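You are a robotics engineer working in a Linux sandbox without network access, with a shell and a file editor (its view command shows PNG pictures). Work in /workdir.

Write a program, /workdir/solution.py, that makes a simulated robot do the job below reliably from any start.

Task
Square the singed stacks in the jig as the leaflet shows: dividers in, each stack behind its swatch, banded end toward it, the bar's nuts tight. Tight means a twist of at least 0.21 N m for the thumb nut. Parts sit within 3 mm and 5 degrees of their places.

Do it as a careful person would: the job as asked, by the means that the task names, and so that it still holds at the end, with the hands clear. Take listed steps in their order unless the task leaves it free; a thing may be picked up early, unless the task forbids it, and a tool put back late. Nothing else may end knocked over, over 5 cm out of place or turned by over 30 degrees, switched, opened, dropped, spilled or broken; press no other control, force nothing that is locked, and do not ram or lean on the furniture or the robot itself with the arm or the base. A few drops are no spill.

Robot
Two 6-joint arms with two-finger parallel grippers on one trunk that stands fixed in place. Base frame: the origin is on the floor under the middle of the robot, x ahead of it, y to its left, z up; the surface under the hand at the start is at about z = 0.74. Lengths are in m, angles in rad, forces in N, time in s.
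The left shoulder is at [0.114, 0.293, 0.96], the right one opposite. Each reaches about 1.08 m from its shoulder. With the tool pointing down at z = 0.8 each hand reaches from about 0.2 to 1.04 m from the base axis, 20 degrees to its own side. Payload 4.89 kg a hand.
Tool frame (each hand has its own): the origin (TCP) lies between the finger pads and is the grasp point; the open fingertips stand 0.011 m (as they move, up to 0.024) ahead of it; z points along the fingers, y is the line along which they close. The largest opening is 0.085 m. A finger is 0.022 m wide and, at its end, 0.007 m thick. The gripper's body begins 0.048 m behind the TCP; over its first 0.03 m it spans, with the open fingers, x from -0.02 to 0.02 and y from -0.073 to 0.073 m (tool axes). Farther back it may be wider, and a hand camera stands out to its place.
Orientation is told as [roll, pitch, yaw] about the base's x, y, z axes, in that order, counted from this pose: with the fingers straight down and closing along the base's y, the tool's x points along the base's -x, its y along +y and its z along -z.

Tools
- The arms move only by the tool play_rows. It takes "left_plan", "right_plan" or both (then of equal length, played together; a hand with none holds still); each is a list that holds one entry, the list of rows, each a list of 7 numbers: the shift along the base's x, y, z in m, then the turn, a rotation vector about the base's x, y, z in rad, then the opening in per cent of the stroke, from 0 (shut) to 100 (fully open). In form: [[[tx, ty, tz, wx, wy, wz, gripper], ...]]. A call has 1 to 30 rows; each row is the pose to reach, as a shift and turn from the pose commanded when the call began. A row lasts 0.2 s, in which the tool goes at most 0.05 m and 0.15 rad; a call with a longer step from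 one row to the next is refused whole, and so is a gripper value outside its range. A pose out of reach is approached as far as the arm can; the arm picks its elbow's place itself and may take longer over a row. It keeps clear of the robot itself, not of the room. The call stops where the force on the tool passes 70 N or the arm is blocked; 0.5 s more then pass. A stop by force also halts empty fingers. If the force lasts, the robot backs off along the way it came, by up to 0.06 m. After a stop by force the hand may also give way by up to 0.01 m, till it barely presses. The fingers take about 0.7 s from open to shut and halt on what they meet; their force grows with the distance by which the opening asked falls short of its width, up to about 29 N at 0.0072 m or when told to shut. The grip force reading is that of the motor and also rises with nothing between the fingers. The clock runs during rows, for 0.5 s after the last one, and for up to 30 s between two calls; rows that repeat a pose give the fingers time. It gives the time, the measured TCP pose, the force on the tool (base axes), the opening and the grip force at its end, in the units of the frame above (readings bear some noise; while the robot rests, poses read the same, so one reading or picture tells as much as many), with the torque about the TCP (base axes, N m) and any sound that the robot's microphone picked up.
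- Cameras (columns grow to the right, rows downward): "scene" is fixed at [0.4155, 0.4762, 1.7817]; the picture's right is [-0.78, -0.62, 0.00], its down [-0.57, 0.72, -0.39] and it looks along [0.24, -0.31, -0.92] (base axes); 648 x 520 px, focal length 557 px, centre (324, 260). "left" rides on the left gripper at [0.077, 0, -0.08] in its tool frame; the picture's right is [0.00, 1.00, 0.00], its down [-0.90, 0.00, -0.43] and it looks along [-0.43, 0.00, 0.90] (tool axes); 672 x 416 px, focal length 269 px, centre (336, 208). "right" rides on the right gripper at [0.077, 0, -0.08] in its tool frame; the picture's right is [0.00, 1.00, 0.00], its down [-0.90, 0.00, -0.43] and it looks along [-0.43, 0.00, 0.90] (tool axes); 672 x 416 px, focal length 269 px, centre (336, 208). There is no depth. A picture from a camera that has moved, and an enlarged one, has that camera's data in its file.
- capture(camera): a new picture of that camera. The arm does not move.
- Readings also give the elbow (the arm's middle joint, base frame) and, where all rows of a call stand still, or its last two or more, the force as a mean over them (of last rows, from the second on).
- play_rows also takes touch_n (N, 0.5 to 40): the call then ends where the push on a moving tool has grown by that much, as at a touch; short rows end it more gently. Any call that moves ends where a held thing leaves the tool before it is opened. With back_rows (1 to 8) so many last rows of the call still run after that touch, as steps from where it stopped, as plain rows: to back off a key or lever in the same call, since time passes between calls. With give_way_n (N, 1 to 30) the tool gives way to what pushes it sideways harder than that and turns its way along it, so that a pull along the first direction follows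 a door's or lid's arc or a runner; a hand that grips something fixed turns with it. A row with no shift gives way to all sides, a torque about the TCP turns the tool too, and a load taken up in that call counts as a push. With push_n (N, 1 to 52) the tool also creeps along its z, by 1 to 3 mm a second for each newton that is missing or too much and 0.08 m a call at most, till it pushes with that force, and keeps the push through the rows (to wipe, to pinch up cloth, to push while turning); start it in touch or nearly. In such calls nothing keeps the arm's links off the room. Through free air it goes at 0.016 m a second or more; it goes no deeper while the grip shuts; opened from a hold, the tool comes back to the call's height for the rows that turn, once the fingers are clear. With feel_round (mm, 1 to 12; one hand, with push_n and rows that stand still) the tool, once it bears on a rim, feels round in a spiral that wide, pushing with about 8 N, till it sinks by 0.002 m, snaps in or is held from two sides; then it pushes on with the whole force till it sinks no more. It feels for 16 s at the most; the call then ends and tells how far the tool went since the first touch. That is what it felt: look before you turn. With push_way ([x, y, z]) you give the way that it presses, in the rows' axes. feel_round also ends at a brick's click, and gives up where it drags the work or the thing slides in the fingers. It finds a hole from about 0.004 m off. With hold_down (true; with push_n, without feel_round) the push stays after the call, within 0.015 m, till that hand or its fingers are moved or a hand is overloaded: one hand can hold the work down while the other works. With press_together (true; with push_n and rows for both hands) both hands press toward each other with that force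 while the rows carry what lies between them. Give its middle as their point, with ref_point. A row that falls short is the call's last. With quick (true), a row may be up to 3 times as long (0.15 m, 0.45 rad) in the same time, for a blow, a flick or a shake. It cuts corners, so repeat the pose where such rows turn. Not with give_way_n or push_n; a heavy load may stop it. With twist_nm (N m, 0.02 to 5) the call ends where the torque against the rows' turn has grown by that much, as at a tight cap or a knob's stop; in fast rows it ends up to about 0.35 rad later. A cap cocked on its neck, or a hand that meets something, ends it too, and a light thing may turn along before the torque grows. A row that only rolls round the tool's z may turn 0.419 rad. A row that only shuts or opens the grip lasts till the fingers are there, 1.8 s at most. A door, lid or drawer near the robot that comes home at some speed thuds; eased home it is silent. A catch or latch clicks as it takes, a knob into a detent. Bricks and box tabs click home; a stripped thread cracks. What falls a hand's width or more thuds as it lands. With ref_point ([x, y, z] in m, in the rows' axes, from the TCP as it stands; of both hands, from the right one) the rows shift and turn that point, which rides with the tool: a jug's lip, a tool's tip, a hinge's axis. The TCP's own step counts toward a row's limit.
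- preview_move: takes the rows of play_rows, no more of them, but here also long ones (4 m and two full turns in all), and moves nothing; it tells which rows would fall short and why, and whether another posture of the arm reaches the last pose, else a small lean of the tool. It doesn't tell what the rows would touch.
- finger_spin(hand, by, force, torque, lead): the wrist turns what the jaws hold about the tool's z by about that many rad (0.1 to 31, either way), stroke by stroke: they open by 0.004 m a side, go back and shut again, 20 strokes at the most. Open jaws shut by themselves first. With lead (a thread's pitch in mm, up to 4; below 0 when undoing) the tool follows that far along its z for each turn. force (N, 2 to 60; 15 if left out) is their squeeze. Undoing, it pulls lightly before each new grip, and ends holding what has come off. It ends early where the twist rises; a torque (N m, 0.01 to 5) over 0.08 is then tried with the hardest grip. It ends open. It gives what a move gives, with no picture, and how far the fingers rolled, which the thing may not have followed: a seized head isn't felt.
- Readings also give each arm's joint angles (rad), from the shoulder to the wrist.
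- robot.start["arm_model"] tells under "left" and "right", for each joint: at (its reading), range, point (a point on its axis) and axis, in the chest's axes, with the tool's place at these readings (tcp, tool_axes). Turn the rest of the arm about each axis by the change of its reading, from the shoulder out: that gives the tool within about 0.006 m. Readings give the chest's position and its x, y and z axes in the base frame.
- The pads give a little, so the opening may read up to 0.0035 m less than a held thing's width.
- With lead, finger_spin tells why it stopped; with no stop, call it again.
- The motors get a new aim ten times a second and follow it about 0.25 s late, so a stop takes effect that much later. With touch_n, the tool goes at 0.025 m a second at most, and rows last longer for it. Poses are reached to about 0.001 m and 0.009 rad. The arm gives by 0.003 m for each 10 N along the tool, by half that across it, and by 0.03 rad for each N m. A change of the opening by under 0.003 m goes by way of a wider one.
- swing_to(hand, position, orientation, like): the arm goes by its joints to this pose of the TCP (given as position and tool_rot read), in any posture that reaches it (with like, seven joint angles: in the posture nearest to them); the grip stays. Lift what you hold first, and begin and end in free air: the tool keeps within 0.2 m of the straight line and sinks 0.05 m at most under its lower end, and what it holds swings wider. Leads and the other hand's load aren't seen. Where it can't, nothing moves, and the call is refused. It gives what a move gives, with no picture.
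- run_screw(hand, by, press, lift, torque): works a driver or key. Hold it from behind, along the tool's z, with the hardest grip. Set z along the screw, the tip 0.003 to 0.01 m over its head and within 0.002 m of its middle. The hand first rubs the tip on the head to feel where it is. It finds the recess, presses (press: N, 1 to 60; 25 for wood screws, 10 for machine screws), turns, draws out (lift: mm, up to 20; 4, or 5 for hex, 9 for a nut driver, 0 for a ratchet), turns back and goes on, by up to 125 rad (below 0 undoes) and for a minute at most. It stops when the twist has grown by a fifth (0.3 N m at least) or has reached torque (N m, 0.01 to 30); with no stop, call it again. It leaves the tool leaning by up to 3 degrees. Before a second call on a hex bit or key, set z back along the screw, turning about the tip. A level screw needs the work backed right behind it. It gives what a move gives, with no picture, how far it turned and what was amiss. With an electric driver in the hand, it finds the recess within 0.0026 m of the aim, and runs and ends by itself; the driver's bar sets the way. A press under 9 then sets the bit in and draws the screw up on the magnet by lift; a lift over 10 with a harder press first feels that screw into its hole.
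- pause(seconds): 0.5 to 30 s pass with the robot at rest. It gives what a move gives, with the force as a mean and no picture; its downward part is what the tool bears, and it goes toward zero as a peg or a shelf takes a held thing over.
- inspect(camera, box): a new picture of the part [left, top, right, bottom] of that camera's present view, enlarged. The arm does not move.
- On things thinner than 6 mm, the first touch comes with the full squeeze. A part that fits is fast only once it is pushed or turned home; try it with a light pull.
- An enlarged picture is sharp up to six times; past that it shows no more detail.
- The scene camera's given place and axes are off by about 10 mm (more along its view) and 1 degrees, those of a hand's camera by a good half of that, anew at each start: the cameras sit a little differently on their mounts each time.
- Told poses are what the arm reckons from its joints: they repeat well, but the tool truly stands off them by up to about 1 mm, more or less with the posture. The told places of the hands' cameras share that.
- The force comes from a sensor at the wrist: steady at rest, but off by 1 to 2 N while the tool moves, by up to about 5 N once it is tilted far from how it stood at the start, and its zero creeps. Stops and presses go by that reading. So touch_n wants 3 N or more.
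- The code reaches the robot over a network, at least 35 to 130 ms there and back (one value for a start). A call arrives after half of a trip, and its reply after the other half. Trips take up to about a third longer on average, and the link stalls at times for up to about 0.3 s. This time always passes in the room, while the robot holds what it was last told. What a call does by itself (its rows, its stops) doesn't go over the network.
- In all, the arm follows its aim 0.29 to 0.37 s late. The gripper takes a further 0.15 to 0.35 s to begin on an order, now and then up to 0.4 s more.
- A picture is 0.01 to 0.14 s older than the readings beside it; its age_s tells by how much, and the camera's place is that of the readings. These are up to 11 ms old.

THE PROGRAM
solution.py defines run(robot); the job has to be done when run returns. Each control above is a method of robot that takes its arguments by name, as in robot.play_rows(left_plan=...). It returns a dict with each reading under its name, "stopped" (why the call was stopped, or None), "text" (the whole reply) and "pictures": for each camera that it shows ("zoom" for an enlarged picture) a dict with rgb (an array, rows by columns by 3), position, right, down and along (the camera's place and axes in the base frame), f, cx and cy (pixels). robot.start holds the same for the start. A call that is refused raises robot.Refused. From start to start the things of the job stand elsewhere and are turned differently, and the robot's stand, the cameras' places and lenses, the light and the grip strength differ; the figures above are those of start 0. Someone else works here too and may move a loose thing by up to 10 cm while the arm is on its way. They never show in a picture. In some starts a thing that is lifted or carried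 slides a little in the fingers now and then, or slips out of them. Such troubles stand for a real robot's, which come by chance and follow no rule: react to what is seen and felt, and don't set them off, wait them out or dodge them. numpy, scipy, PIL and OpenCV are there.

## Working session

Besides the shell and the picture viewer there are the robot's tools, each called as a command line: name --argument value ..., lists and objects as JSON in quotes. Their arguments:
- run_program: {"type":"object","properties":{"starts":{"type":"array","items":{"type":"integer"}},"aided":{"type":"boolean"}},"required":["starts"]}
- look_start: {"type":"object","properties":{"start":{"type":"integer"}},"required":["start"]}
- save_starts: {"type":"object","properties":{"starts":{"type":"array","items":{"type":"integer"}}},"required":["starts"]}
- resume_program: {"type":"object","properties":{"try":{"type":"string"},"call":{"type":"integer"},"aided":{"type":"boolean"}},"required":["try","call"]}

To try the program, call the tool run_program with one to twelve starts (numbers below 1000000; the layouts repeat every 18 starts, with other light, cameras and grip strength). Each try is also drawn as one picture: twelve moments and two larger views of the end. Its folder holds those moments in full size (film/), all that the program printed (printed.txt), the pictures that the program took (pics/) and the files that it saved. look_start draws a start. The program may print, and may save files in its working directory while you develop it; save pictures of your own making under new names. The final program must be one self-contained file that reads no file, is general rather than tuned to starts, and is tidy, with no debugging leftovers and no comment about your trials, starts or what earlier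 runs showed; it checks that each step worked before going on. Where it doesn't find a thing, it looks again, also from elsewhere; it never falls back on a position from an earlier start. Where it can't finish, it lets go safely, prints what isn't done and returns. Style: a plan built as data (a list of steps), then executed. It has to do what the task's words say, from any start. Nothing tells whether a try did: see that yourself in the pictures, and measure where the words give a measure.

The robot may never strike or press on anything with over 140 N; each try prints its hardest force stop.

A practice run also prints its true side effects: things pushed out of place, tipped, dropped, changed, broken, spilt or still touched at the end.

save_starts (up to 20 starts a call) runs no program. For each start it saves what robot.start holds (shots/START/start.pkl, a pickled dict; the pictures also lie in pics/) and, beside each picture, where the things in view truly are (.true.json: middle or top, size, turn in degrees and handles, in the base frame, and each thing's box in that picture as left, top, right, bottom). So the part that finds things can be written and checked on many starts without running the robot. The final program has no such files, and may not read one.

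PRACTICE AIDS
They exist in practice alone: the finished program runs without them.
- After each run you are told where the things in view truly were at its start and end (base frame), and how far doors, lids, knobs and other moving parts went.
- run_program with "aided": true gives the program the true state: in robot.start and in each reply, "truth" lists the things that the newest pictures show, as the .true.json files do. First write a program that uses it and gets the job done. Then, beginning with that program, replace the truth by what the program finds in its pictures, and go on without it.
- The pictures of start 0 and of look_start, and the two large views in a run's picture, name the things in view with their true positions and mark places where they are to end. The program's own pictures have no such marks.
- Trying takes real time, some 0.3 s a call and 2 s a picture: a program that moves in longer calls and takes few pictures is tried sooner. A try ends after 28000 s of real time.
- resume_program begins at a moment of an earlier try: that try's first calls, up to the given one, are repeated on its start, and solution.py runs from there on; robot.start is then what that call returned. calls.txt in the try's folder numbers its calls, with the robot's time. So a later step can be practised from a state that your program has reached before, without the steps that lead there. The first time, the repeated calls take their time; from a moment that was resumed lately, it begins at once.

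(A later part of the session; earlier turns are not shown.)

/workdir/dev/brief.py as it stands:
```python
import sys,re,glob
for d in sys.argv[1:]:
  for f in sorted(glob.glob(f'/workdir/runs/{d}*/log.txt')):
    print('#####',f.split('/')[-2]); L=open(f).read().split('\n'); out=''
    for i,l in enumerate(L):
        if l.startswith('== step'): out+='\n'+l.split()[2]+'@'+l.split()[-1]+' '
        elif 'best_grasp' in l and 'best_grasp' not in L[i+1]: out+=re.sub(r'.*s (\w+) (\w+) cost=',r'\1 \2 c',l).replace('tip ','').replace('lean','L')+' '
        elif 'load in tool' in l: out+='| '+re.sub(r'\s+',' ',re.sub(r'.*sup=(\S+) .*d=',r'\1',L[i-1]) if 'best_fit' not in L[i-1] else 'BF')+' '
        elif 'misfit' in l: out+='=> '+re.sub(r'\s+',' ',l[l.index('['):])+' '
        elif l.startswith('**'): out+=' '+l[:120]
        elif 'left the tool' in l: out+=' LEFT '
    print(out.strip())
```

run_program --starts '[25,26,27,28,29,30,31,32,33,34,35,39]'

```text
start 25: the program ran to its end; ended at 866 s after 210 calls; force stops 0; side effects: none; picture: runs/016_start25/film.png
truly, at the start (base frame, m): squaring jig middle [0.763, 0.175, 0.815], turned 137.0 degrees; black lining stack middle [0.468, -0.036, 0.802], turned -135.0 degrees; blue lining stack middle [0.876, 0.378, 0.802], turned -133.0 degrees; grey lining stack middle [0.569, 0.066, 0.802], turned 45.0 degrees; brown lining stack middle [0.975, 0.482, 0.802], turned -133.0 degrees; divider middle [1.024, 0.535, 0.784], turned -133.0 degrees; divider middle [0.922, 0.427, 0.784], turned -133.0 degrees; divider middle [0.521, 0.018, 0.784], turned -135.0 degrees; clamp bar middle [0.393, -0.069, 0.756], turned -45.0 degrees; thumb nut middle [0.871, 0.58, 0.757], turned 137.0 degrees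; thumb nut middle [0.764, 0.46, 0.758], turned 133.0 degrees; divider board middle [0.472, 0.01, 0.75], turned -135.0 degrees
truly, at the end (base frame, m): squaring jig middle [0.763, 0.175, 0.815], turned 137.0 degrees; black lining stack middle [0.82, 0.12, 0.807], turned 137.0 degrees; blue lining stack middle [0.781, 0.157, 0.807], turned 137.0 degrees; grey lining stack middle [0.743, 0.192, 0.807], turned 137.0 degrees; brown lining stack middle [0.706, 0.229, 0.807], turned 137.0 degrees; divider middle [0.801, 0.139, 0.789], turned 137.0 degrees; divider middle [0.763, 0.175, 0.789], turned 137.0 degrees; divider middle [0.725, 0.211, 0.789], turned 137.0 degrees; clamp bar middle [0.766, 0.177, 0.868], turned -43.0 degrees; thumb nut middle [0.676, 0.262, 0.883], turned 94.0 degrees; thumb nut middle [0.855, 0.093, 0.883], turned 95.0 degrees; squaring leaflet middle [1.045, 0.046, 0.873], turned -125.0 degrees; sandal leaflet middle [0.471, -0.698, 0.983], turned -135.0 degrees

start 26: the program did not end by itself; ended at 23 s after 12 calls; force stops 0; side effects: none; picture: runs/016_start26/film.png
truly, at the start (base frame, m): squaring jig middle [0.761, 0.156, 0.815], turned -135.0 degrees; black lining stack middle [0.487, -0.05, 0.802], turned -133.0 degrees; blue lining stack middle [0.89, 0.365, 0.802], turned -131.0 degrees; grey lining stack middle [0.584, 0.055, 0.802], turned 47.0 degrees; brown lining stack middle [1.009, 0.462, 0.802], turned -150.0 degrees; divider middle [1.033, 0.527, 0.784], turned -131.0 degrees; divider middle [0.935, 0.416, 0.784], turned -131.0 degrees; divider middle [0.538, 0.006, 0.784], turned -133.0 degrees; clamp bar middle [0.447, -0.135, 0.756], turned 141.0 degrees; thumb nut middle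 [0.894, 0.578, 0.757], turned 38.0 degrees; thumb nut middle [0.797, 0.448, 0.758], turned 87.0 degrees; divider board middle [0.489, -0.003, 0.75], turned -133.0 degrees
truly, at the end (base frame, m): squaring jig middle [0.761, 0.156, 0.815], turned -135.0 degrees; black lining stack middle [0.487, -0.05, 0.802], turned -133.0 degrees; blue lining stack middle [0.89, 0.365, 0.802], turned -131.0 degrees; grey lining stack middle [0.584, 0.055, 0.802], turned 47.0 degrees; brown lining stack middle [1.009, 0.462, 0.802], turned -150.0 degrees; divider middle [1.033, 0.527, 0.784], turned -131.0 degrees; divider middle [0.935, 0.416, 0.784], turned -131.0 degrees; divider middle [0.538, 0.006, 0.784], turned -133.0 degrees; clamp bar middle [0.447, -0.135, 0.756], turned 141.0 degrees; thumb nut middle [0.894, 0.578, 0.757], turned 38.0 degrees; thumb nut middle [0.797, 0.448, 0.758], turned 87.0 degrees; sandal leaflet middle [0.471, -0.698, 0.983], turned -135.0 degrees; divider board middle [0.489, -0.003, 0.75], turned -133.0 degrees

start 27: the program ran to its end; ended at 863 s after 215 calls; force stops 0; side effects: none; picture: runs/016_start27/film.png
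truly, at the start (base frame, m): squaring jig middle [0.761, 0.226, 0.815], turned -135.0 degrees; black lining stack middle [0.488, 0.033, 0.802], turned -134.0 degrees; blue lining stack middle [0.852, 0.42, 0.802], turned -138.0 degrees; grey lining stack middle [0.563, 0.13, 0.802], turned 53.0 degrees; brown lining stack middle [0.959, 0.517, 0.802], turned -138.0 degrees; divider middle [1.013, 0.565, 0.784], turned -138.0 degrees; divider middle [0.902, 0.466, 0.784], turned -138.0 degrees; divider middle [0.523, 0.075, 0.784], turned -127.0 degrees; clamp bar middle [0.408, -0.029, 0.756], turned -37.0 degrees; thumb nut middle [0.864, 0.622, 0.757], turned 132.0 degrees; thumb nut middle [0.746, 0.54, 0.758], turned 128.0 degrees; divider board middle [0.475, 0.061, 0.75], turned -127.0 degrees; squaring leaflet middle [0.884, -0.036, 0.873], turned -134.0 degrees
truly, at the end (base frame, m): squaring jig middle [0.761, 0.227, 0.815], turned -135.0 degrees; black lining stack middle [0.816, 0.282, 0.807], turned -135.0 degrees; blue lining stack middle [0.78, 0.245, 0.807], turned -135.0 degrees; grey lining stack middle [0.742, 0.208, 0.807], turned -135.0 degrees; brown lining stack middle [0.706, 0.171, 0.807], turned -135.0 degrees; divider middle [0.798, 0.264, 0.789], turned -135.0 degrees; divider middle [0.761, 0.227, 0.789], turned -135.0 degrees; divider middle [0.723, 0.189, 0.789], turned -135.0 degrees; clamp bar middle [0.758, 0.229, 0.868], turned 45.0 degrees; thumb nut middle [0.845, 0.317, 0.883], turned 91.0 degrees; thumb nut middle [0.671, 0.143, 0.883], turned -57.0 degrees; squaring leaflet middle [0.884, -0.036, 0.873], turned -134.0 degrees; divider board middle [0.475, 0.061, 0.75], turned -127.0 degrees; sandal leaflet middle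 [0.471, -0.627, 0.983], turned -135.0 degrees

start 28: the program ran to its end; ended at 872 s after 211 calls; force stops 0; side effects: none; picture: runs/016_start28/film.png
truly, at the start (base frame, m): squaring jig middle [0.796, 0.12, 0.815], turned -135.0 degrees; black lining stack middle [0.524, -0.063, 0.802], turned 55.0 degrees; blue lining stack middle [0.889, 0.321, 0.802], turned -133.0 degrees; grey lining stack middle [0.609, 0.015, 0.802], turned 55.0 degrees; brown lining stack middle [0.987, 0.426, 0.802], turned -133.0 degrees; divider middle [1.037, 0.479, 0.784], turned -133.0 degrees; divider middle [0.936, 0.37, 0.784], turned -133.0 degrees; divider middle [0.569, -0.041, 0.784], turned -125.0 degrees; clamp bar middle [0.457, -0.147, 0.756], turned -35.0 degrees; thumb nut middle [0.884, 0.523, 0.757], turned 137.0 degrees; thumb nut middle [0.785, 0.418, 0.757], turned 137.0 degrees; divider board middle [0.522, -0.056, 0.75], turned -125.0 degrees
truly, at the end (base frame, m): squaring jig middle [0.796, 0.121, 0.815], turned -135.0 degrees; black lining stack middle [0.852, 0.176, 0.807], turned -135.0 degrees; blue lining stack middle [0.815, 0.141, 0.807], turned -135.0 degrees; grey lining stack middle [0.776, 0.101, 0.807], turned -135.0 degrees; brown lining stack middle [0.74, 0.064, 0.807], turned -135.0 degrees; divider middle [0.832, 0.158, 0.789], turned -135.0 degrees; divider middle [0.759, 0.083, 0.789], turned -135.0 degrees; divider middle [0.796, 0.12, 0.789], turned 45.0 degrees; clamp bar middle [0.793, 0.124, 0.868], turned 45.0 degrees; thumb nut middle [0.88, 0.211, 0.883], turned 125.0 degrees; thumb nut middle [0.706, 0.036, 0.883], turned 95.0 degrees; squaring leaflet middle [0.968, -0.036, 0.873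], turned -133.0 degrees; divider board middle [0.522, -0.056, 0.75], turned -125.0 degrees; sandal leaflet middle [0.507, -0.733, 0.983], turned -135.0 degrees

start 29: the program did not end by itself; ended at 24 s after 12 calls; force stops 0; side effects: none; picture: runs/016_start29/film.png
truly, at the start (base frame, m): squaring jig middle [0.761, 0.156, 0.815], turned -135.0 degrees; black lining stack middle [0.471, -0.023, 0.802], turned -142.0 degrees; blue lining stack middle [0.913, 0.344, 0.802], turned -129.0 degrees; grey lining stack middle [0.568, 0.056, 0.802], turned 42.0 degrees; brown lining stack middle [1.003, 0.457, 0.802], turned -129.0 degrees; divider middle [1.048, 0.513, 0.784], turned -129.0 degrees; divider middle [0.955, 0.398, 0.784], turned -129.0 degrees; divider middle [0.517, 0.01, 0.784], turned -138.0 degrees; clamp bar middle [0.384, -0.069, 0.756], turned -48.0 degrees; thumb nut middle [0.892, 0.546, 0.757], turned 141.0 degrees; thumb nut middle [0.805, 0.454, 0.757], turned -32.0 degrees; divider board middle [0.467, 0.006, 0.75], turned -138.0 degrees; squaring leaflet middle [0.884, -0.109, 0.873], turned -132.0 degrees
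truly, at the end (base frame, m): squaring jig middle [0.761, 0.156, 0.815], turned -135.0 degrees; black lining stack middle [0.471, -0.023, 0.802], turned -142.0 degrees; blue lining stack middle [0.913, 0.344, 0.802], turned -129.0 degrees; grey lining stack middle [0.568, 0.056, 0.802], turned 42.0 degrees; brown lining stack middle [1.003, 0.457, 0.802], turned -129.0 degrees; divider middle [1.048, 0.513, 0.784], turned -129.0 degrees; divider middle [0.955, 0.398, 0.784], turned -129.0 degrees; divider middle [0.517, 0.01, 0.784], turned -138.0 degrees; clamp bar middle [0.384, -0.069, 0.756], turned -48.0 degrees; thumb nut middle [0.892, 0.546, 0.757], turned 141.0 degrees; thumb nut middle [0.805, 0.454, 0.757], turned -32.0 degrees; sandal leaflet middle [0.471, -0.698, 0.983], turned -135.0 degrees; divider board middle [0.467, 0.006, 0.75], turned -138.0 degrees

start 30: the program ran to its end; ended at 322 s after 124 calls; force stops 0; side effects: sq black on the floor; picture: runs/016_start30/film.png
truly, at the start (base frame, m): squaring jig middle [0.761, 0.226, 0.815], turned -135.0 degrees; black lining stack middle [0.449, 0.032, 0.802], turned -138.0 degrees; blue lining stack middle [0.862, 0.394, 0.802], turned -133.0 degrees; grey lining stack middle [0.556, 0.129, 0.802], turned 42.0 degrees; brown lining stack middle [0.96, 0.499, 0.802], turned -133.0 degrees; divider middle [1.009, 0.551, 0.784], turned -133.0 degrees; divider middle [0.908, 0.444, 0.784], turned -133.0 degrees; divider middle [0.505, 0.083, 0.784], turned -138.0 degrees; clamp bar middle [0.373, 0.003, 0.756], turned -48.0 degrees; thumb nut middle [0.869, 0.582, 0.757], turned 113.0 degrees; thumb nut middle [0.758, 0.491, 0.757], turned 137.0 degrees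; divider board middle [0.456, 0.078, 0.75], turned -138.0 degrees; squaring leaflet middle [0.945, 0.031, 0.873], turned -142.0 degrees
truly, at the end (base frame, m): squaring jig middle [0.761, 0.226, 0.815], turned -135.0 degrees; black lining stack middle [0.312, 0.37, 0.053], turned -105.0 degrees; blue lining stack middle [0.78, 0.245, 0.807], turned -135.0 degrees; grey lining stack middle [0.556, 0.129, 0.802], turned 42.0 degrees; brown lining stack middle [0.96, 0.499, 0.802], turned -133.0 degrees; divider middle [0.798, 0.264, 0.789], turned -135.0 degrees; divider middle [0.762, 0.226, 0.789], turned -135.0 degrees; divider middle [0.723, 0.191, 0.789], turned -135.0 degrees; clamp bar middle [0.373, 0.003, 0.756], turned -48.0 degrees; thumb nut middle [0.869, 0.582, 0.757], turned 113.0 degrees; thumb nut middle [0.758, 0.491, 0.757], turned 137.0 degrees; sandal leaflet middle [0.471, -0.627, 0.983], turned -135.0 degrees; squaring leaflet middle [0.945, 0.031, 0.873], turned -142.0 degrees; divider board middle [0.456, 0.078, 0.75], turned -138.0 degrees
black stack the arm was stopped on its way: stopped in row 16 (left hand): the held thing left the tool; the commanded pose is now the measured one

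start 31: the program ran to its end; ended at 499 s after 199 calls; force stops 0; side effects: none; picture: runs/016_start31/film.png
truly, at the start (base frame, m): squaring jig middle [0.761, 0.156, 0.815], turned -135.0 degrees; black lining stack middle [0.467, -0.048, 0.802], turned -141.0 degrees; blue lining stack middle [0.882, 0.322, 0.802], turned -130.0 degrees; grey lining stack middle [0.579, 0.044, 0.802], turned 39.0 degrees; brown lining stack middle [0.975, 0.433, 0.802], turned -130.0 degrees; divider middle [1.021, 0.488, 0.784], turned -130.0 degrees; divider middle [0.926, 0.375, 0.784], turned -130.0 degrees; divider middle [0.526, 0.001, 0.784], turned -141.0 degrees; clamp bar middle [0.425, -0.128, 0.756], turned -33.0 degrees; thumb nut middle [0.866, 0.524, 0.757], turned 140.0 degrees; thumb nut middle [0.766, 0.43, 0.758], turned -36.0 degrees; divider board middle [0.476, -0.002, 0.75], turned -141.0 degrees; squaring leaflet middle [0.851, -0.076, 0.873], turned -137.0 degrees; stack board middle [0.929, 0.425, 0.75], turned -130.0 degrees
truly, at the end (base frame, m): squaring jig middle [0.761, 0.156, 0.815], turned -135.0 degrees; black lining stack middle [0.816, 0.211, 0.807], turned -135.0 degrees; blue lining stack middle [0.779, 0.174, 0.807], turned -135.0 degrees; grey lining stack middle [0.744, 0.138, 0.807], turned -135.0 degrees; brown lining stack middle [0.705, 0.1, 0.807], turned -135.0 degrees; divider middle [0.797, 0.193, 0.789], turned -135.0 degrees; divider middle [0.724, 0.118, 0.789], turned -135.0 degrees; divider middle [0.76, 0.156, 0.789], turned -135.0 degrees; clamp bar middle [0.759, 0.158, 0.868], turned 45.0 degrees; thumb nut middle [0.866, 0.525, 0.757], turned 135.0 degrees; thumb nut middle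 [0.766, 0.43, 0.758], turned -36.0 degrees; squaring leaflet middle [0.851, -0.076, 0.873], turned -137.0 degrees; sandal leaflet middle [0.471, -0.698, 0.983], turned -135.0 degrees; divider board middle [0.476, -0.002, 0.75], turned -141.0 degrees
first thumb nut the brass nut is not in the fingers as it should be

start 32: the program ran to its end; ended at 370 s after 143 calls; force stops 0; side effects: none; picture: runs/016_start32/film.png
truly, at the start (base frame, m): squaring jig middle [0.761, 0.226, 0.815], turned -135.0 degrees; black lining stack middle [0.458, 0.012, 0.802], turned -131.0 degrees; blue lining stack middle [0.885, 0.45, 0.802], turned -145.0 degrees; grey lining stack middle [0.552, 0.121, 0.802], turned 49.0 degrees; brown lining stack middle [1.003, 0.533, 0.802], turned -145.0 degrees; divider middle [1.062, 0.574, 0.784], turned -145.0 degrees; divider middle [0.94, 0.489, 0.784], turned -145.0 degrees; divider middle [0.507, 0.07, 0.784], turned -131.0 degrees; clamp bar middle [0.41, -0.007, 0.756], turned -40.0 degrees; thumb nut middle [0.921, 0.649, 0.757], turned 125.0 degrees; thumb nut middle [0.803, 0.567, 0.757], turned 125.0 degrees; divider board middle [0.459, 0.059, 0.75], turned -131.0 degrees; squaring leaflet middle [0.885, -0.015, 0.873], turned -147.0 degrees
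truly, at the end (base frame, m): squaring jig middle [0.761, 0.226, 0.815], turned -135.0 degrees; black lining stack middle [0.817, 0.281, 0.807], turned -135.0 degrees; blue lining stack middle [0.78, 0.245, 0.807], turned -135.0 degrees; grey lining stack middle [0.552, 0.121, 0.802], turned 49.0 degrees; brown lining stack middle [0.96, 0.5, 0.802], turned -141.0 degrees; divider middle [0.799, 0.263, 0.789], turned -135.0 degrees; divider middle [0.724, 0.189, 0.789], turned -135.0 degrees; divider middle [0.761, 0.226, 0.789], turned -135.0 degrees; clamp bar middle [0.41, -0.007, 0.756], turned -40.0 degrees; thumb nut middle [0.921, 0.649, 0.757], turned 125.0 degrees; thumb nut middle [0.803, 0.567, 0.757], turned 125.0 degrees; squaring leaflet middle [0.885, -0.015, 0.873], turned -147.0 degrees; sandal leaflet middle [0.471, -0.627, 0.983], turned -135.0 degrees; divider board middle [0.459, 0.059, 0.75], turned -131.0 degrees
brown stack the arm was stopped on its way: stopped in row 10 (left hand): the held thing left the tool; the commanded pose is now the measured one

start 33: the program ran to its end; ended at 865 s after 209 calls; force stops 0; side effects: none; picture: runs/016_start33/film.png
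truly, at the start (base frame, m): squaring jig middle [0.761, 0.226, 0.815], turned -135.0 degrees; black lining stack middle [0.465, 0.016, 0.802], turned -140.0 degrees; blue lining stack middle [0.907, 0.42, 0.802], turned -130.0 degrees; grey lining stack middle [0.574, 0.109, 0.802], turned 40.0 degrees; brown lining stack middle [0.999, 0.531, 0.802], turned -130.0 degrees; divider middle [1.045, 0.587, 0.784], turned -130.0 degrees; divider middle [0.95, 0.473, 0.784], turned -130.0 degrees; divider middle [0.523, 0.065, 0.784], turned -140.0 degrees; clamp bar middle [0.388, -0.01, 0.756], turned -50.0 degrees; thumb nut middle [0.889, 0.622, 0.757], turned 140.0 degrees; thumb nut middle [0.797, 0.511, 0.757], turned 140.0 degrees; divider board middle [0.473, 0.062, 0.75], turned -140.0 degrees; squaring leaflet middle [0.876, 0.002, 0.873], turned -142.0 degrees
truly, at the end (base frame, m): squaring jig middle [0.76, 0.227, 0.815], turned -135.0 degrees; black lining stack middle [0.816, 0.282, 0.807], turned -135.0 degrees; blue lining stack middle [0.779, 0.245, 0.807], turned -135.0 degrees; grey lining stack middle [0.742, 0.207, 0.807], turned -135.0 degrees; brown lining stack middle [0.705, 0.171, 0.807], turned -135.0 degrees; divider middle [0.798, 0.263, 0.789], turned -135.0 degrees; divider middle [0.76, 0.227, 0.789], turned -135.0 degrees; divider middle [0.723, 0.19, 0.789], turned -135.0 degrees; clamp bar middle [0.758, 0.229, 0.868], turned 45.0 degrees; thumb nut middle [0.845, 0.316, 0.883], turned 126.0 degrees; thumb nut middle [0.671, 0.143, 0.883], turned 101.0 degrees; squaring leaflet middle [0.876, 0.002, 0.873], turned -142.0 degrees; divider board middle [0.473, 0.062, 0.75], turned -140.0 degrees; sandal leaflet middle [0.471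, -0.627, 0.983], turned -135.0 degrees

start 34: the program ran to its end; ended at 469 s after 191 calls; force stops 0; side effects: none; picture: runs/016_start34/film.png
truly, at the start (base frame, m): squaring jig middle [0.796, 0.12, 0.815], turned -135.0 degrees; black lining stack middle [0.505, -0.072, 0.802], turned -129.0 degrees; blue lining stack middle [0.9, 0.285, 0.802], turned -137.0 degrees; grey lining stack middle [0.595, 0.04, 0.802], turned 51.0 degrees; brown lining stack middle [1.006, 0.383, 0.802], turned -137.0 degrees; divider middle [1.058, 0.432, 0.784], turned -137.0 degrees; divider middle [0.95, 0.331, 0.784], turned -137.0 degrees; divider middle [0.552, -0.013, 0.784], turned -129.0 degrees; clamp bar middle [0.434, -0.113, 0.756], turned -39.0 degrees; thumb nut middle [0.912, 0.469, 0.758], turned -138.0 degrees; thumb nut middle [0.806, 0.368, 0.757], turned -159.0 degrees; divider board middle [0.504, -0.025, 0.75], turned -129.0 degrees; squaring leaflet middle [0.998, -0.057, 0.873], turned -137.0 degrees
truly, at the end (base frame, m): squaring jig middle [0.796, 0.12, 0.815], turned -135.0 degrees; black lining stack middle [0.852, 0.176, 0.807], turned -135.0 degrees; blue lining stack middle [0.815, 0.138, 0.807], turned -135.0 degrees; grey lining stack middle [0.777, 0.101, 0.807], turned -135.0 degrees; brown lining stack middle [0.741, 0.064, 0.807], turned -135.0 degrees; divider middle [0.834, 0.157, 0.789], turned -135.0 degrees; divider middle [0.797, 0.12, 0.789], turned -135.0 degrees; divider middle [0.759, 0.083, 0.789], turned -135.0 degrees; clamp bar middle [0.793, 0.122, 0.868], turned 45.0 degrees; thumb nut middle [0.912, 0.469, 0.758], turned -138.0 degrees; thumb nut middle [0.806, 0.367, 0.757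], turned -159.0 degrees; squaring leaflet middle [0.998, -0.057, 0.873], turned -137.0 degrees; divider board middle [0.504, -0.025, 0.75], turned -129.0 degrees; sandal leaflet middle [0.507, -0.733, 0.983], turned -135.0 degrees
first thumb nut the fingers met something on their way to the brass nut

start 35: the program did not end by itself; ended at 68 s after 24 calls; force stops 0; side effects: none; picture: runs/016_start35/film.png
truly, at the start (base frame, m): squaring jig middle [0.743, 0.166, 0.815], turned 159.0 degrees; black lining stack middle [0.459, -0.041, 0.802], turned -135.0 degrees; blue lining stack middle [0.897, 0.359, 0.802], turned -133.0 degrees; grey lining stack middle [0.561, 0.061, 0.802], turned 45.0 degrees; brown lining stack middle [0.995, 0.464, 0.802], turned -133.0 degrees; divider middle [1.044, 0.517, 0.784], turned -133.0 degrees; divider middle [0.943, 0.409, 0.784], turned -133.0 degrees; divider middle [0.513, 0.013, 0.784], turned -135.0 degrees; clamp bar middle [0.384, -0.074, 0.756], turned -45.0 degrees; thumb nut middle [0.891, 0.561, 0.757], turned 137.0 degrees; thumb nut middle [0.793, 0.456, 0.757], turned 137.0 degrees; divider board middle [0.463, 0.006, 0.75], turned -135.0 degrees
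truly, at the end (base frame, m): squaring jig middle [0.743, 0.166, 0.815], turned 159.0 degrees; black lining stack middle [0.459, -0.041, 0.802], turned -135.0 degrees; blue lining stack middle [0.897, 0.359, 0.802], turned -133.0 degrees; grey lining stack middle [0.561, 0.061, 0.802], turned 45.0 degrees; brown lining stack middle [0.995, 0.464, 0.802], turned -133.0 degrees; divider middle [1.044, 0.517, 0.784], turned -133.0 degrees; divider middle [0.943, 0.409, 0.784], turned -133.0 degrees; divider middle [0.513, 0.013, 0.784], turned -135.0 degrees; clamp bar middle [0.384, -0.074, 0.756], turned -45.0 degrees; thumb nut middle [0.891, 0.561, 0.757], turned 137.0 degrees; thumb nut middle [0.793, 0.456, 0.757], turned 137.0 degrees; squaring leaflet middle [0.976, -0.018, 0.873], turned -137.0 degrees; sandal leaflet middle [0.471, -0.698, 0.983], turned -135.0 degrees

start 39: the program ran to its end; ended at 698 s after 209 calls; force stops 0; side effects: none; picture: runs/016_start39/film.png
truly, at the start (base frame, m): squaring jig middle [0.761, 0.156, 0.815], turned -135.0 degrees; black lining stack middle [0.477, -0.053, 0.802], turned -133.0 degrees; blue lining stack middle [0.878, 0.384, 0.802], turned -133.0 degrees; grey lining stack middle [0.576, 0.052, 0.802], turned 47.0 degrees; brown lining stack middle [0.976, 0.49, 0.802], turned -133.0 degrees; divider middle [1.025, 0.542, 0.784], turned -133.0 degrees; divider middle [0.924, 0.434, 0.784], turned -133.0 degrees; divider middle [0.529, 0.003, 0.784], turned -133.0 degrees; clamp bar middle [0.403, -0.087, 0.756], turned -43.0 degrees; thumb nut middle [0.872, 0.586, 0.757], turned 137.0 degrees; thumb nut middle [0.774, 0.456, 0.757], turned 67.0 degrees; divider board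 middle [0.48, -0.006, 0.75], turned -133.0 degrees; squaring leaflet middle [0.92, -0.069, 0.873], turned -127.0 degrees
truly, at the end (base frame, m): squaring jig middle [0.761, 0.156, 0.815], turned -135.0 degrees; black lining stack middle [0.816, 0.211, 0.807], turned -135.0 degrees; blue lining stack middle [0.779, 0.175, 0.807], turned -135.0 degrees; grey lining stack middle [0.743, 0.137, 0.807], turned -135.0 degrees; brown lining stack middle [0.705, 0.1, 0.807], turned -135.0 degrees; divider middle [0.798, 0.193, 0.789], turned -135.0 degrees; divider middle [0.761, 0.156, 0.789], turned -135.0 degrees; divider middle [0.723, 0.119, 0.789], turned -135.0 degrees; clamp bar middle [0.758, 0.159, 0.868], turned 45.0 degrees; thumb nut middle [0.671, 0.071, 0.883], turned 130.0 degrees; thumb nut middle [0.774, 0.456, 0.757], turned 67.0 degrees; squaring leaflet middle [0.92, -0.069, 0.873], turned -127.0 degrees; sandal leaflet middle [0.471, -0.698, 0.983], turned -135.0 degrees; divider board middle [0.48, -0.006, 0.75], turned -133.0 degrees
second thumb nut the fingers met something on their way to the brass nut
```

```bash
cd /workdir && for s in 26 29 35; do ls -la runs/016_start$s | tail -n +4 | awk '{print $5,$8,$9}' | tr '\n' ';'; echo; cat runs/016_start$s/printed.txt | tail -5; tail -2 runs/016_start$s/calls.txt | cut -c1-200; done; free -m; nproc; cat /sys/fs/cgroup/memory.max /sys/fs/cgroup/memory.peak /sys/fs/cgroup/memory.events 2>/dev/null; dmesg 2>/dev/null | tail -3; ls -la --time-style=full-iso runs/016_start*/log.txt | awk '{print $7,$9}'
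```

```text
217 1970 calls.txt;4096 15:18 film;1233579 1970 film.png;4096 15:15 pics;0 15:15 printed.txt;69116 15:15 solution.py;
11 22.6 s play_rows
12 22.6 s capture
217 1970 calls.txt;4096 15:17 film;1201428 1970 film.png;4096 15:15 pics;0 15:15 printed.txt;69116 15:15 solution.py;
11 23.6 s play_rows
12 23.7 s capture
445 1970 calls.txt;4096 15:22 film;1283858 1970 film.png;4096 15:17 pics;0 15:14 printed.txt;69116 15:14 solution.py;
23 67.8 s play_rows
24 67.9 s inspect
               total        used        free      shared  buff/cache   available
Mem:            3987         387        3495          13         344        3600
Swap:              0           0           0
2
15:42:58.019885154 runs/016_start25/log.txt
15:42:27.100288628 runs/016_start27/log.txt
15:42:56.075144501 runs/016_start28/log.txt
15:28:49.517544458 runs/016_start30/log.txt
15:31:59.789007641 runs/016_start31/log.txt
15:29:38.767120204 runs/016_start32/log.txt
15:42:46.754914936 runs/016_start33/log.txt
15:32:27.050998900 runs/016_start34/log.txt
15:37:34.610932134 runs/016_start39/log.txt
```

```bash
cd /workdir && python3 dev/brief.py 016_start25 016_start27 016_start28 016_start3[0-49] | sed 's/\(-\?0\)\.\([] ]\)/0\2/g; s/red divider/div/; s/ stack//; s/ cam=[-0-9.]*//; s/brass nut/nut/; s/steel //' | grep -v '^0@' | cut -c1-200
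```

```text
##### 016_start25
1@24 div c3.2 y=0 z=49 L=-30 | 0.82[-0.3 1.3 -0.4 0.3 -0.1 -0.1] => [ 0.1 0.4 0.5 -0.3 -0.4 0.1] 
2@42 div c2.7 y=-30 z=42 L=0 | 0.89[ 0.2 -2.3 -1.4 -2.3 0 0.1] | 0.93[-0.1 -0.2 -0.2 -0.1 0.1 0 ] => [-0.1 1.5 0.1 0.5 0.2 0.1] 
3@62 div c2.3 y=8 z=48 L=-20 | 0.90[-0.1 -0.1 -0.1 0.1 -0.2 0.1] | 0.95[ 0.1 -0.2 0.4 -0.2 0 0 ] => [ 0.2 -0.4 0.4 -0.3 -0.4 0 ] 
4@81 blue c1.1 y=-6 z=78 L=0 | 0.91[ 0.4 -0.2 0.4 0.1 -0.1 -0.1] => [ 1.2 0.6 0.8 0.2 0 0 ] 
5@98 black c2.6 y=-22 z=77 L=10 | 0.93[ 0.4 0 0.3 0.2 0.1 0 ] => [-0.8 -0.2 1.1 -0.1 0.1 0.1] 
6@115 brown c2.1 y=-22 z=77 L=10 | 0.88[ 0 0.1 -0.3 -0.3 -0.3 0.1] => [-0.9 -0.5 0.6 -0.3 0.4 0 ] 
7@133 grey c2.7 y=-6 z=73 L=0 | 0.85[ 0.1 -0.1 0.3 0.2 0.1 -0.1] => [-0.1 0.5 0.9 0.1 0.2 -0.1] 
8@151 bar c6.7 y=40 z=4 L=-10 | 0.96[-0.2 0.1 0.3 -0.1 0 0.1] | 0.96[ 0 0 0.1 -0.1 0 0 ] => [0 -0.3 0.1 -0.1 0.1 0.1] 
9@170 nut c0.2 y=0 z=4 L=0 | 0.82[-0.1 -0.4 -0.3 0 0 0 ] => [ 0.4 -0.5 0.4 0.3 -0.3 0 ] 
10@190 nut c0.2 y=0 z=4 L=0 | 0.90[-0.6 -0.3 0.9 0 -0.1 0 ] => [ 0.1 0.1 -0.1 -0.1 0 0 ]
##### 016_start27
1@24 div c3.1 y=0 z=49 L=-30 | BF | BF | BF | 0.88[0 -0.1 0.1 -0.1 0 0 ] => [-0.2 -0.8 0.7 0.1 0 0.1] 
2@48 div c2.1 y=-22 z=38 L=10 | 0.95[-0.5 -3.2 -5. -4.4 0.1 0 ] | 0.99[0 0.1 0.2 0.1 0 0 ] => [ 0.4 0.6 -0.3 0.4 -0.1 0 ] 
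3@68 div c3.5 y=-14 z=53 L=20 | 0.88[0 0 -0.3 0 -0.4 -0.1] | 0.89[ 0.1 0 -0.1 -0.1 -0.1 0 ] => [ 0.3 0.9 0 0.4 -0.6 -0.1] 
4@87 blue c1.0 y=-6 z=78 L=0 | 0.89[-0.4 -0.1 0.2 -0.1 -0.1 -0.1] => [-0.5 0.2 0.9 0.3 0.3 0.1] 
5@105 black c3.0 y=-24 z=72 L=0 | 0.92[-0.1 -0.2 0.8 -0.2 -0.2 -0.1] => [ 0.3 0 0.7 0.3 0 -0.4] 
6@122 brown c2.0 y=-22 z=77 L=10 | 0.88[ 0.2 0.3 0.3 0.1 0.2 -0.1] => [-1. 0.3 0.7 -0.7 0.6 -0.1] 
7@140 grey c1.5 y=-6 z=73 L=0 | BF => [-0.1 -0.9 1.5 -0.1 0 0.1] 
8@158 bar c6.8 y=40 z=4 L=-10 | 0.98[ 0.4 0.5 -0.9 0 0 -0.2] => [-0.3 0.3 0.5 0.1 0.1 -0.3] 
9@175 nut c0.7 y=0 z=4 L=0 | 0.84[ 0 0.5 -0.7 0 0 0 ] => [ 0.2 -0.3 0.4 -0.1 -0.1 0 ] 
10@195 nut c0.7 y=0 z=4 L=0 | BF => [-0.2 0.4 1.3 -0.1 -0.3 0 ]
##### 016_start28
1@24 div c3.2 y=32 z=43 L=-20 | 0.89[-0.4 0 -0.4 0.2 0 -0.1] => [-0.2 1.1 0.9 0 -0.1 0 ] 
2@42 div c2.6 y=-62 z=33 L=-10 | 0.89[ 0.4 0.6 0.6 0 0.1 0 ] => [-0.3 -0.2 -0.1 0.3 -0.4 -0.1] 
3@60 div c5.4 y=-76 z=33 L=10 | 0.98[ 0.1 -1.1 -1.9 -1. 0 -0.2] | 0.97[ 0 -0.1 -0.2 -0.3 0 0 ] => [0 0.6 0.4 0 0.5 0 ] 
4@81 blue c1.0 y=-6 z=78 L=0 | 0.87[ 0.1 -0.9 0 -0.4 0.2 0.1] => [-1.2 -1. 1.3 0 0 -0.2] 
5@99 black c3.9 y=-16 z=78 L=10 | 0.84[-0.2 0.2 -0.9 -0.2 0 0 ] => [-0.6 1.5 1.2 0.2 0.3 0.4] 
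6@117 brown c2.0 y=-22 z=77 L=10 | 0.83[ 0 -0.2 -0.2 -0.2 -0.2 0 ] => [-0.9 -0.6 -0.1 -0.5 1.4 0.1] 
7@134 grey c1.8 y=-6 z=73 L=0 | BF => [ 1.4 0.1 1.1 0.1 0 0 ] 
8@153 bar c6.8 y=40 z=4 L=-10 | 0.98[-0.4 0.2 -0.5 0.4 0 -0.1] => [-0.5 0.6 0.5 -0.1 0.2 -0.2] 
9@171 nut c0.7 y=0 z=4 L=0 | 0.92[ 0.1 -0.3 0.2 0 0 0 ] => [-0.8 0.1 1.3 0.1 -0.2 0 ] 
10@191 nut c0.7 y=0 z=4 L=0 | 0.89[-0.1 -0.2 -0.2 0 0 0 ] => [-1. 0.3 0.3 -0.2 0 0 ]
##### 016_start30
1@24 div c2.2 y=8 z=43 L=-20 | BF => [-0.2 0.4 0.9 0 -0.1 0.1] 
2@42 div c2.3 y=-48 z=33 L=0 | BF | 0.98[ 0.1 -0.1 0.5 -0.2 0 -0.1] => [ 0.7 -1.5 -0.6 -0.6 -0.7 -0.3] 
3@62 div c2.2 y=8 z=48 L=-20 | BF => [ 0 1.7 0.3 -0.1 0.1 0.1] 
4@80 blue c1.0 y=-6 z=78 L=0 | 0.94[ 0.9 -0.7 0.5 -0.5 0.3 -0.1] => [-1. 0 1. -0.1 0.2 -0.4] 
5@97 black c3.0 y=-24 z=72 L=0  LEFT  ** black stack the arm was stopped on its way: stopped in row 16 (left hand): the held thing left the tool; the commande
##### 016_start31
1@24 div c2.2 y=8 z=43 L=-20 | 0.95[-0.3 0 0.1 -0.1 -0.3 0.2] => [-0.3 0.2 0.8 -0.1 -0.3 -0.1] 
2@42 div c2.7 y=-62 z=33 L=-10 | 0.97[ 0.6 -0.4 1.2 -0.3 0 0 ] | 0.97[0 0 0 0.1 0 0 ] => [-0.4 -0.4 0.3 -0.2 0.2 0 ] 
3@62 div c2.0 y=14 z=43 L=-20 | 0.95[-0.5 2. -2.9 1.8 -0.1 0 ] | 0.95[0 0 0 0 0 0] => [-0.1 0 0.2 -0.2 -0.1 0 ] 
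4@82 blue c1.0 y=-6 z=78 L=0 | 0.88[ 0.4 0.1 -0.6 0.1 0.1 -0.2] => [ 0.1 0.1 0.7 -0.1 0.4 0.1] 
5@99 black c2.5 y=-22 z=77 L=10 | 0.86[-0.5 -0.2 0.2 -0.2 -0.1 0.1] => [-0.1 0.2 1.2 -0.1 0.1 0.2] 
6@117 brown c2.0 y=-22 z=77 L=10 | 0.90[ 0.2 0 -0.1 0 -0.4 -0.5] | 0.85[ 0.3 0 0 0 -0.2 0 ] => [-0.6 -0.4 1.1 -0.7 0.3 0.1] 
7@136 grey c2.8 y=-6 z=73 L=0 | 0.80[0.3 0.5 0.2 0.2 0.2 0.1] => [-2.1 0 0.6 0.1 0.2 -0.1] 
8@154 bar c6.4 y=42 z=2 L=0 | 1.00[-0.6 1. -0.1 0.5 0 -0.1] | 0.98[0 0 -0.1 0 0 0 ] => [-0.3 -0.3 -1.2 -0.1 0 -0.3] 
9@173 nut c0.2 y=0 z=4 L=0  ** first thumb nut the brass nut is not in the fingers as it should be
##### 016_start32
1@24 div c7.6 y=61 z=50 L=-70 | 0.97[-0.4 0.2 0.6 0.1 0.1 0 ] => [ 0.6 -0.7 0.4 0.1 -0.4 0.1] 
2@41 div c2.7 y=-62 z=33 L=-10 | 0.86[-0.4 -1.6 -3.1 -2.2 0.1 0.1] | 0.96[-0.1 -0.4 -1.2 -2. 0 0 ] | 0.95[0 -0.2 -0.2 -0.2 0 0 ] => [ 0.3 1. -1.2 0.2 -0.5 -0.1] 
3@62 div c2.1 y=22 z=38 L=-10 | 0.97[ 0.3 0.2 -0.2 0.3 0 0 ] => [ 0.3 -0.7 0.3 -0.2 -0.2 0.2] 
4@80 blue c1.1 y=-6 z=78 L=0 | 0.92[-0.3 0.2 -0.3 0.2 0.1 0.1] => [-1.1 -0.4 0.8 0 0.5 0 ] 
5@97 black c2.7 y=-38 z=75 L=-10 | 0.98[-0.3 -0.5 0.2 -0.5 0 -0.1] => [ 0.5 0.5 1.2 0.2 -0.1 0 ] 
6@114 brown c2.7 y=-12 z=79 L=30  LEFT  ** brown stack the arm was stopped on its way: stopped in row 10 (left hand): the held thing left the tool; the commande
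##### 016_start33
1@24 div c3.9 y=30 z=39 L=-30 | 0.91[ 0.2 0.1 -0.3 0.3 0.2 -0.1] => [-0.1 -0.6 0.8 -0.2 -0.2 -0.1] 
2@42 div c3.2 y=-44 z=43 L=-10 | BF | 0.99[0 -0.2 -0.1 0 0 0 ] => [ 0.2 0.5 -0.9 0.5 -0.4 0.1] 
3@62 div c2.1 y=22 z=38 L=-10 | 0.97[ 0.3 -0.2 0.4 -0.2 0.1 0 ] => [ 0.3 -0.4 0.1 -0.1 -0.1 0 ] 
4@80 blue c1.0 y=-6 z=78 L=0 | 0.92[-0.2 0 -0.1 0.1 -0.2 0 ] => [ 0.2 -0.3 0.8 0 0.2 -0.1] 
5@97 black c2.5 y=-22 z=77 L=10 | 0.91[-0.1 -0.7 -0.3 -0.2 0.3 0 ] => [0 0.8 1.6 0.2 0.1 0.2] 
6@115 brown c2.1 y=-14 z=78 L=20 | 0.92[-0.1 -0.3 -0.5 -0.5 -0.1 0.1] => [-0.1 0.3 0.7 0 -0.1 0 ] 
7@133 grey c1.5 y=-6 z=73 L=0 | 0.85[-0.3 0.5 0 0.1 -0.2 0 ] => [0.5 0.6 0.7 0.1 0.1 0.1] 
8@152 bar c6.5 y=42 z=2 L=0 | 1.00[ 0.6 0.3 -0.5 -0.1 0 -0.1] => [-0.4 0.6 -0.5 -0.1 0 0.1] 
9@169 nut c0.2 y=0 z=4 L=0 | 0.93[-0.2 0.2 -0.2 0 0 0 ] => [-0.3 -0.2 1.1 0 0 0 ] 
10@189 nut c0.2 y=0 z=4 L=0 | 0.94[-0.2 0.3 0.1 0 0 0 ] => [ 0.4 0.2 0.7 0.2 -0.1 0 ]
##### 016_start34
1@24 div c3.7 y=24 z=39 L=-30 | 0.90[0 1. -0.1 0.2 0.2 -0.2] => [ 0.1 -0.6 0.6 0 0 0 ] 
2@42 div c3.2 y=-44 z=43 L=-10 | 0.86[-0.4 0.4 -0.2 0.6 0 0.2] => [ 0.1 -0.5 -0.7 0.1 -0.4 -0.2] 
3@60 div c2.2 y=8 z=48 L=-20 | 0.96[ 0.1 0.3 0 0.1 0.1 0 ] => [-0.2 -0.2 0.4 0.2 0.1 -0.2] 
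4@78 blue c1.0 y=-6 z=78 L=0 | 0.85[-0.1 -0.3 -0.5 -0.2 -0.1 0.1] => [0.7 0.7 1.1 0.1 0.2 0.3] 
5@95 black c2.5 y=-22 z=77 L=10 | 0.90[ 0.2 -0.3 1. 0.2 -0.2 0.1] => [ 1. -0.4 1.4 0.1 -0.3 -0.2] 
6@112 brown c2.6 y=-14 z=83 L=20 | 0.88[-0.1 -0.2 -0.3 -0.3 -0.1 0.1] => [ 1. 1.1 0.9 0.1 -0.4 -0.3] 
7@129 grey c1.5 y=-6 z=73 L=0 | 0.90[-0.2 -0.3 -0.3 -0.2 0 0 ] => [ 0.6 0.1 1. 0 0.1 -0.4] 
8@148 bar c6.8 y=40 z=4 L=-10 | 0.95[ 0.1 -0.4 -0.2 -0.5 0 0 ] | 0.95[ 0 0 0 -0.1 0 0 ] => [-0.5 1.1 0.3 0 -0.3 0 ] 
9@167 nut c0.7 y=0 z=4 L=0  ** first thumb nut the fingers met something on their way to the brass nut
##### 016_start39
1@24 div c3.2 y=32 z=43 L=-20 | 0.92[-0.2 -0.7 -0.5 -0.2 0.2 -0.2] => [ 0.4 -0.4 0.8 -0.1 -0.1 0 ] 
2@42 div c2.4 y=-36 z=38 L=0 | 0.93[-0.2 -0.3 -0.1 -0.2 -0.1 -0.1] => [ 0.2 1.5 -1.6 1.2 -0.2 -0.1] 
3@60 div c2.2 y=8 z=48 L=-20 | 0.80[0 -1.1 -0.2 0.1 0 -0.1] => [ 0.1 -0.5 0.1 -0.1 0.1 0.1] 
4@78 blue c1.0 y=-6 z=78 L=0 | 0.94[0 -0.6 -0.2 -0.2 0 -0.1] => [-0.8 -0.5 0.8 0.1 0.4 -0.1] 
5@95 black c2.5 y=-22 z=77 L=10 | 0.92[ 0.1 0 0.1 0 -0.1 -0.1] => [ 0.7 0.3 1. 0 -0.3 -0.1] 
6@112 brown c2.0 y=-22 z=77 L=10 | 0.90[ 0.3 0.4 -0.4 -0.2 -0.1 0 ] => [-1.1 0.2 0.8 -0.1 0.3 0 ] 
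7@130 grey c2.8 y=-6 z=73 L=0 | 0.81[-0.2 0 -0.1 0 0.1 0.2] => [-0.6 0.3 0.7 0.1 0 -0.1] 
8@148 bar c6.8 y=40 z=4 L=-10 | 0.99[ 0 -0.3 0.1 0.2 0 -0.2] => [0 -0.3 -0.3 -0.1 -0.3 -0.2] 
9@165 nut c0.2 y=0 z=4 L=0 | 0.90[ 0 0.1 0.1 0 0 0 ] => [0 -0.1 0.5 -0.3 0.1 0 ] 
10@185 nut c0.7 y=0 z=4 L=0  ** second thumb nut the fingers met something on their way to the brass nut
```

View /workdir/runs/016_start30/film.png

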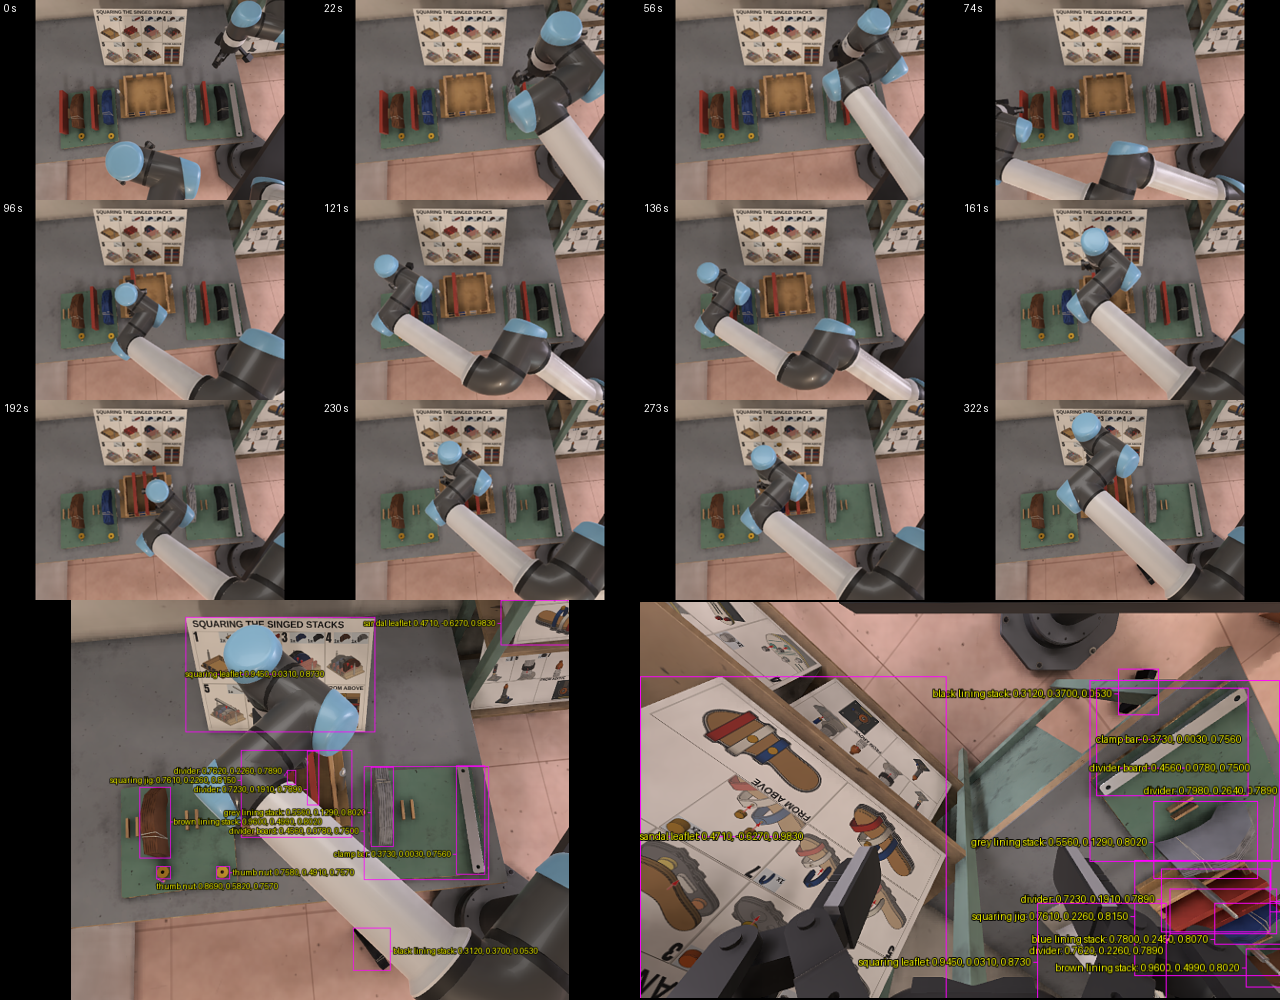

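```bash
cd /workdir && for s in 30 32 31; do echo "--- $s"; tac runs/016_start$s/log.txt | sed '/== step/q' | tac | cut -c1-150 | sed 's/stopped in row \([0-9]*\) (left hand): the force on the tool.*/TOUCH \1/' | sed '/\*\*/q' | tail -6; done; grep -ho "'sound[^}]*\|'heard[^}]*\|thud[^}]*" runs/016*/log.txt runs/014*/log.txt | sort | uniq -c | head; grep 'left the tool' runs/016_start30/log.txt | tail -2 | head -1 | cut -c150-700
```

```text
--- 30
   [100] t=261 play l [4]  p=[432.   49.4 913.1] w=41.6 F=[ 0.6 -0.2 -1. ] T=[3. 7. 0.]  
   [101] t=264 play l [15] {'touch_n': 6} p=[431.5  49.5 842.7] w=41.6 F=[1.1 0.1 0. ] T=[ 0. 13.  0.]  
   [102] t=267 play l [4]  p=[431.6  49.5 842.8] w=31.8 F=[ 1.2 -0.1 -0.5] T=[5. 7. 1.]  
   [103] t=269 play l [5]  p=[431.7  49.1 862.8] w=31.8 F=[ 0.1 -0.4 -1.3] T=[8. 0. 0.]  
   [104] t=273 play l [19]  p=[768.3 276.9 952.7] w=0.0 F=[ 0.  -1.   1.5] T=[11.  1.  1.] stopped in row 16 (left hand): the held thing left the tool
** black stack the arm was stopped on its way: stopped in row 16 (left hand): the held thing left the tool; the commanded pose is now the measured one
--- 32
   [118] t=304 play l [4]  p=[988.9 552.3 914.6] w=41.5 F=[ 0.2 -2.   0.5] T=[25.  5.  8.]  
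   [119] t=308 play l [14] {'touch_n': 6} p=[988.7 552.5 848.1] w=41.5 F=[ 0.8 -1.5  0.4] T=[18. 10.  1.]  
   [120] t=310 play l [4]  p=[988.8 552.5 848.3] w=32.0 F=[ 0.4 -1.1  0.8] T=[15.  6.  2.]  
   [121] t=312 play l [5]  p=[989.  552.7 868. ] w=32.0 F=[ 0.4 -2.  -0.8] T=[26.  6.  5.]  
   [122] t=315 play l [19]  p=[870.  407.5 970.6] w=0.0 F=[ 0.1 -2.4  0.6] T=[28.  2.  9.] stopped in row 10 (left hand): the held thing left the tool
** brown stack the arm was stopped on its way: stopped in row 10 (left hand): the held thing left the tool; the commanded pose is now the measured one
--- 31
   [175] t=443 play l [3]  p=[867.2 524.4 825.8] w=39.2 F=[ 1.4 -0.2  0.6] T=[ 1. 23. -1.]  
   [176] t=444 play l [4]  p=[867.2 524.4 825.8] w=39.2 F=[1.2 0.  0.8] T=[-1. 19. -1.]  
   [177] t=447 play l [10] {'touch_n': 6} p=[866.7 523.5 775.7] w=39.2 F=[ 1.  -0.1  0.6] T=[ 1. 17.  0.]  
   [178] t=449 play l [4]  p=[866.7 523.5 775.9] w=29.7 F=[ 1.3 -0.3  0.7] T=[ 8. 19.  1.]  
   [179] t=451 play l [5]  p=[866.8 523.3 797. ] w=7.3 F=[0.7 0.3 0.3] T=[-7. 11. -3.]  
** first thumb nut the brass nut is not in the fingers as it should be
      1 'heard': 'thud', 'stopped in row 16 (left hand)': 'the held thing left the tool; the commanded pose is now the measured one'
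l; the commanded pose is now the measured one {'heard': 'thud', 'stopped in row 16 (left hand)': 'the held thing left the tool; the commanded pose is now the measured one'}
```

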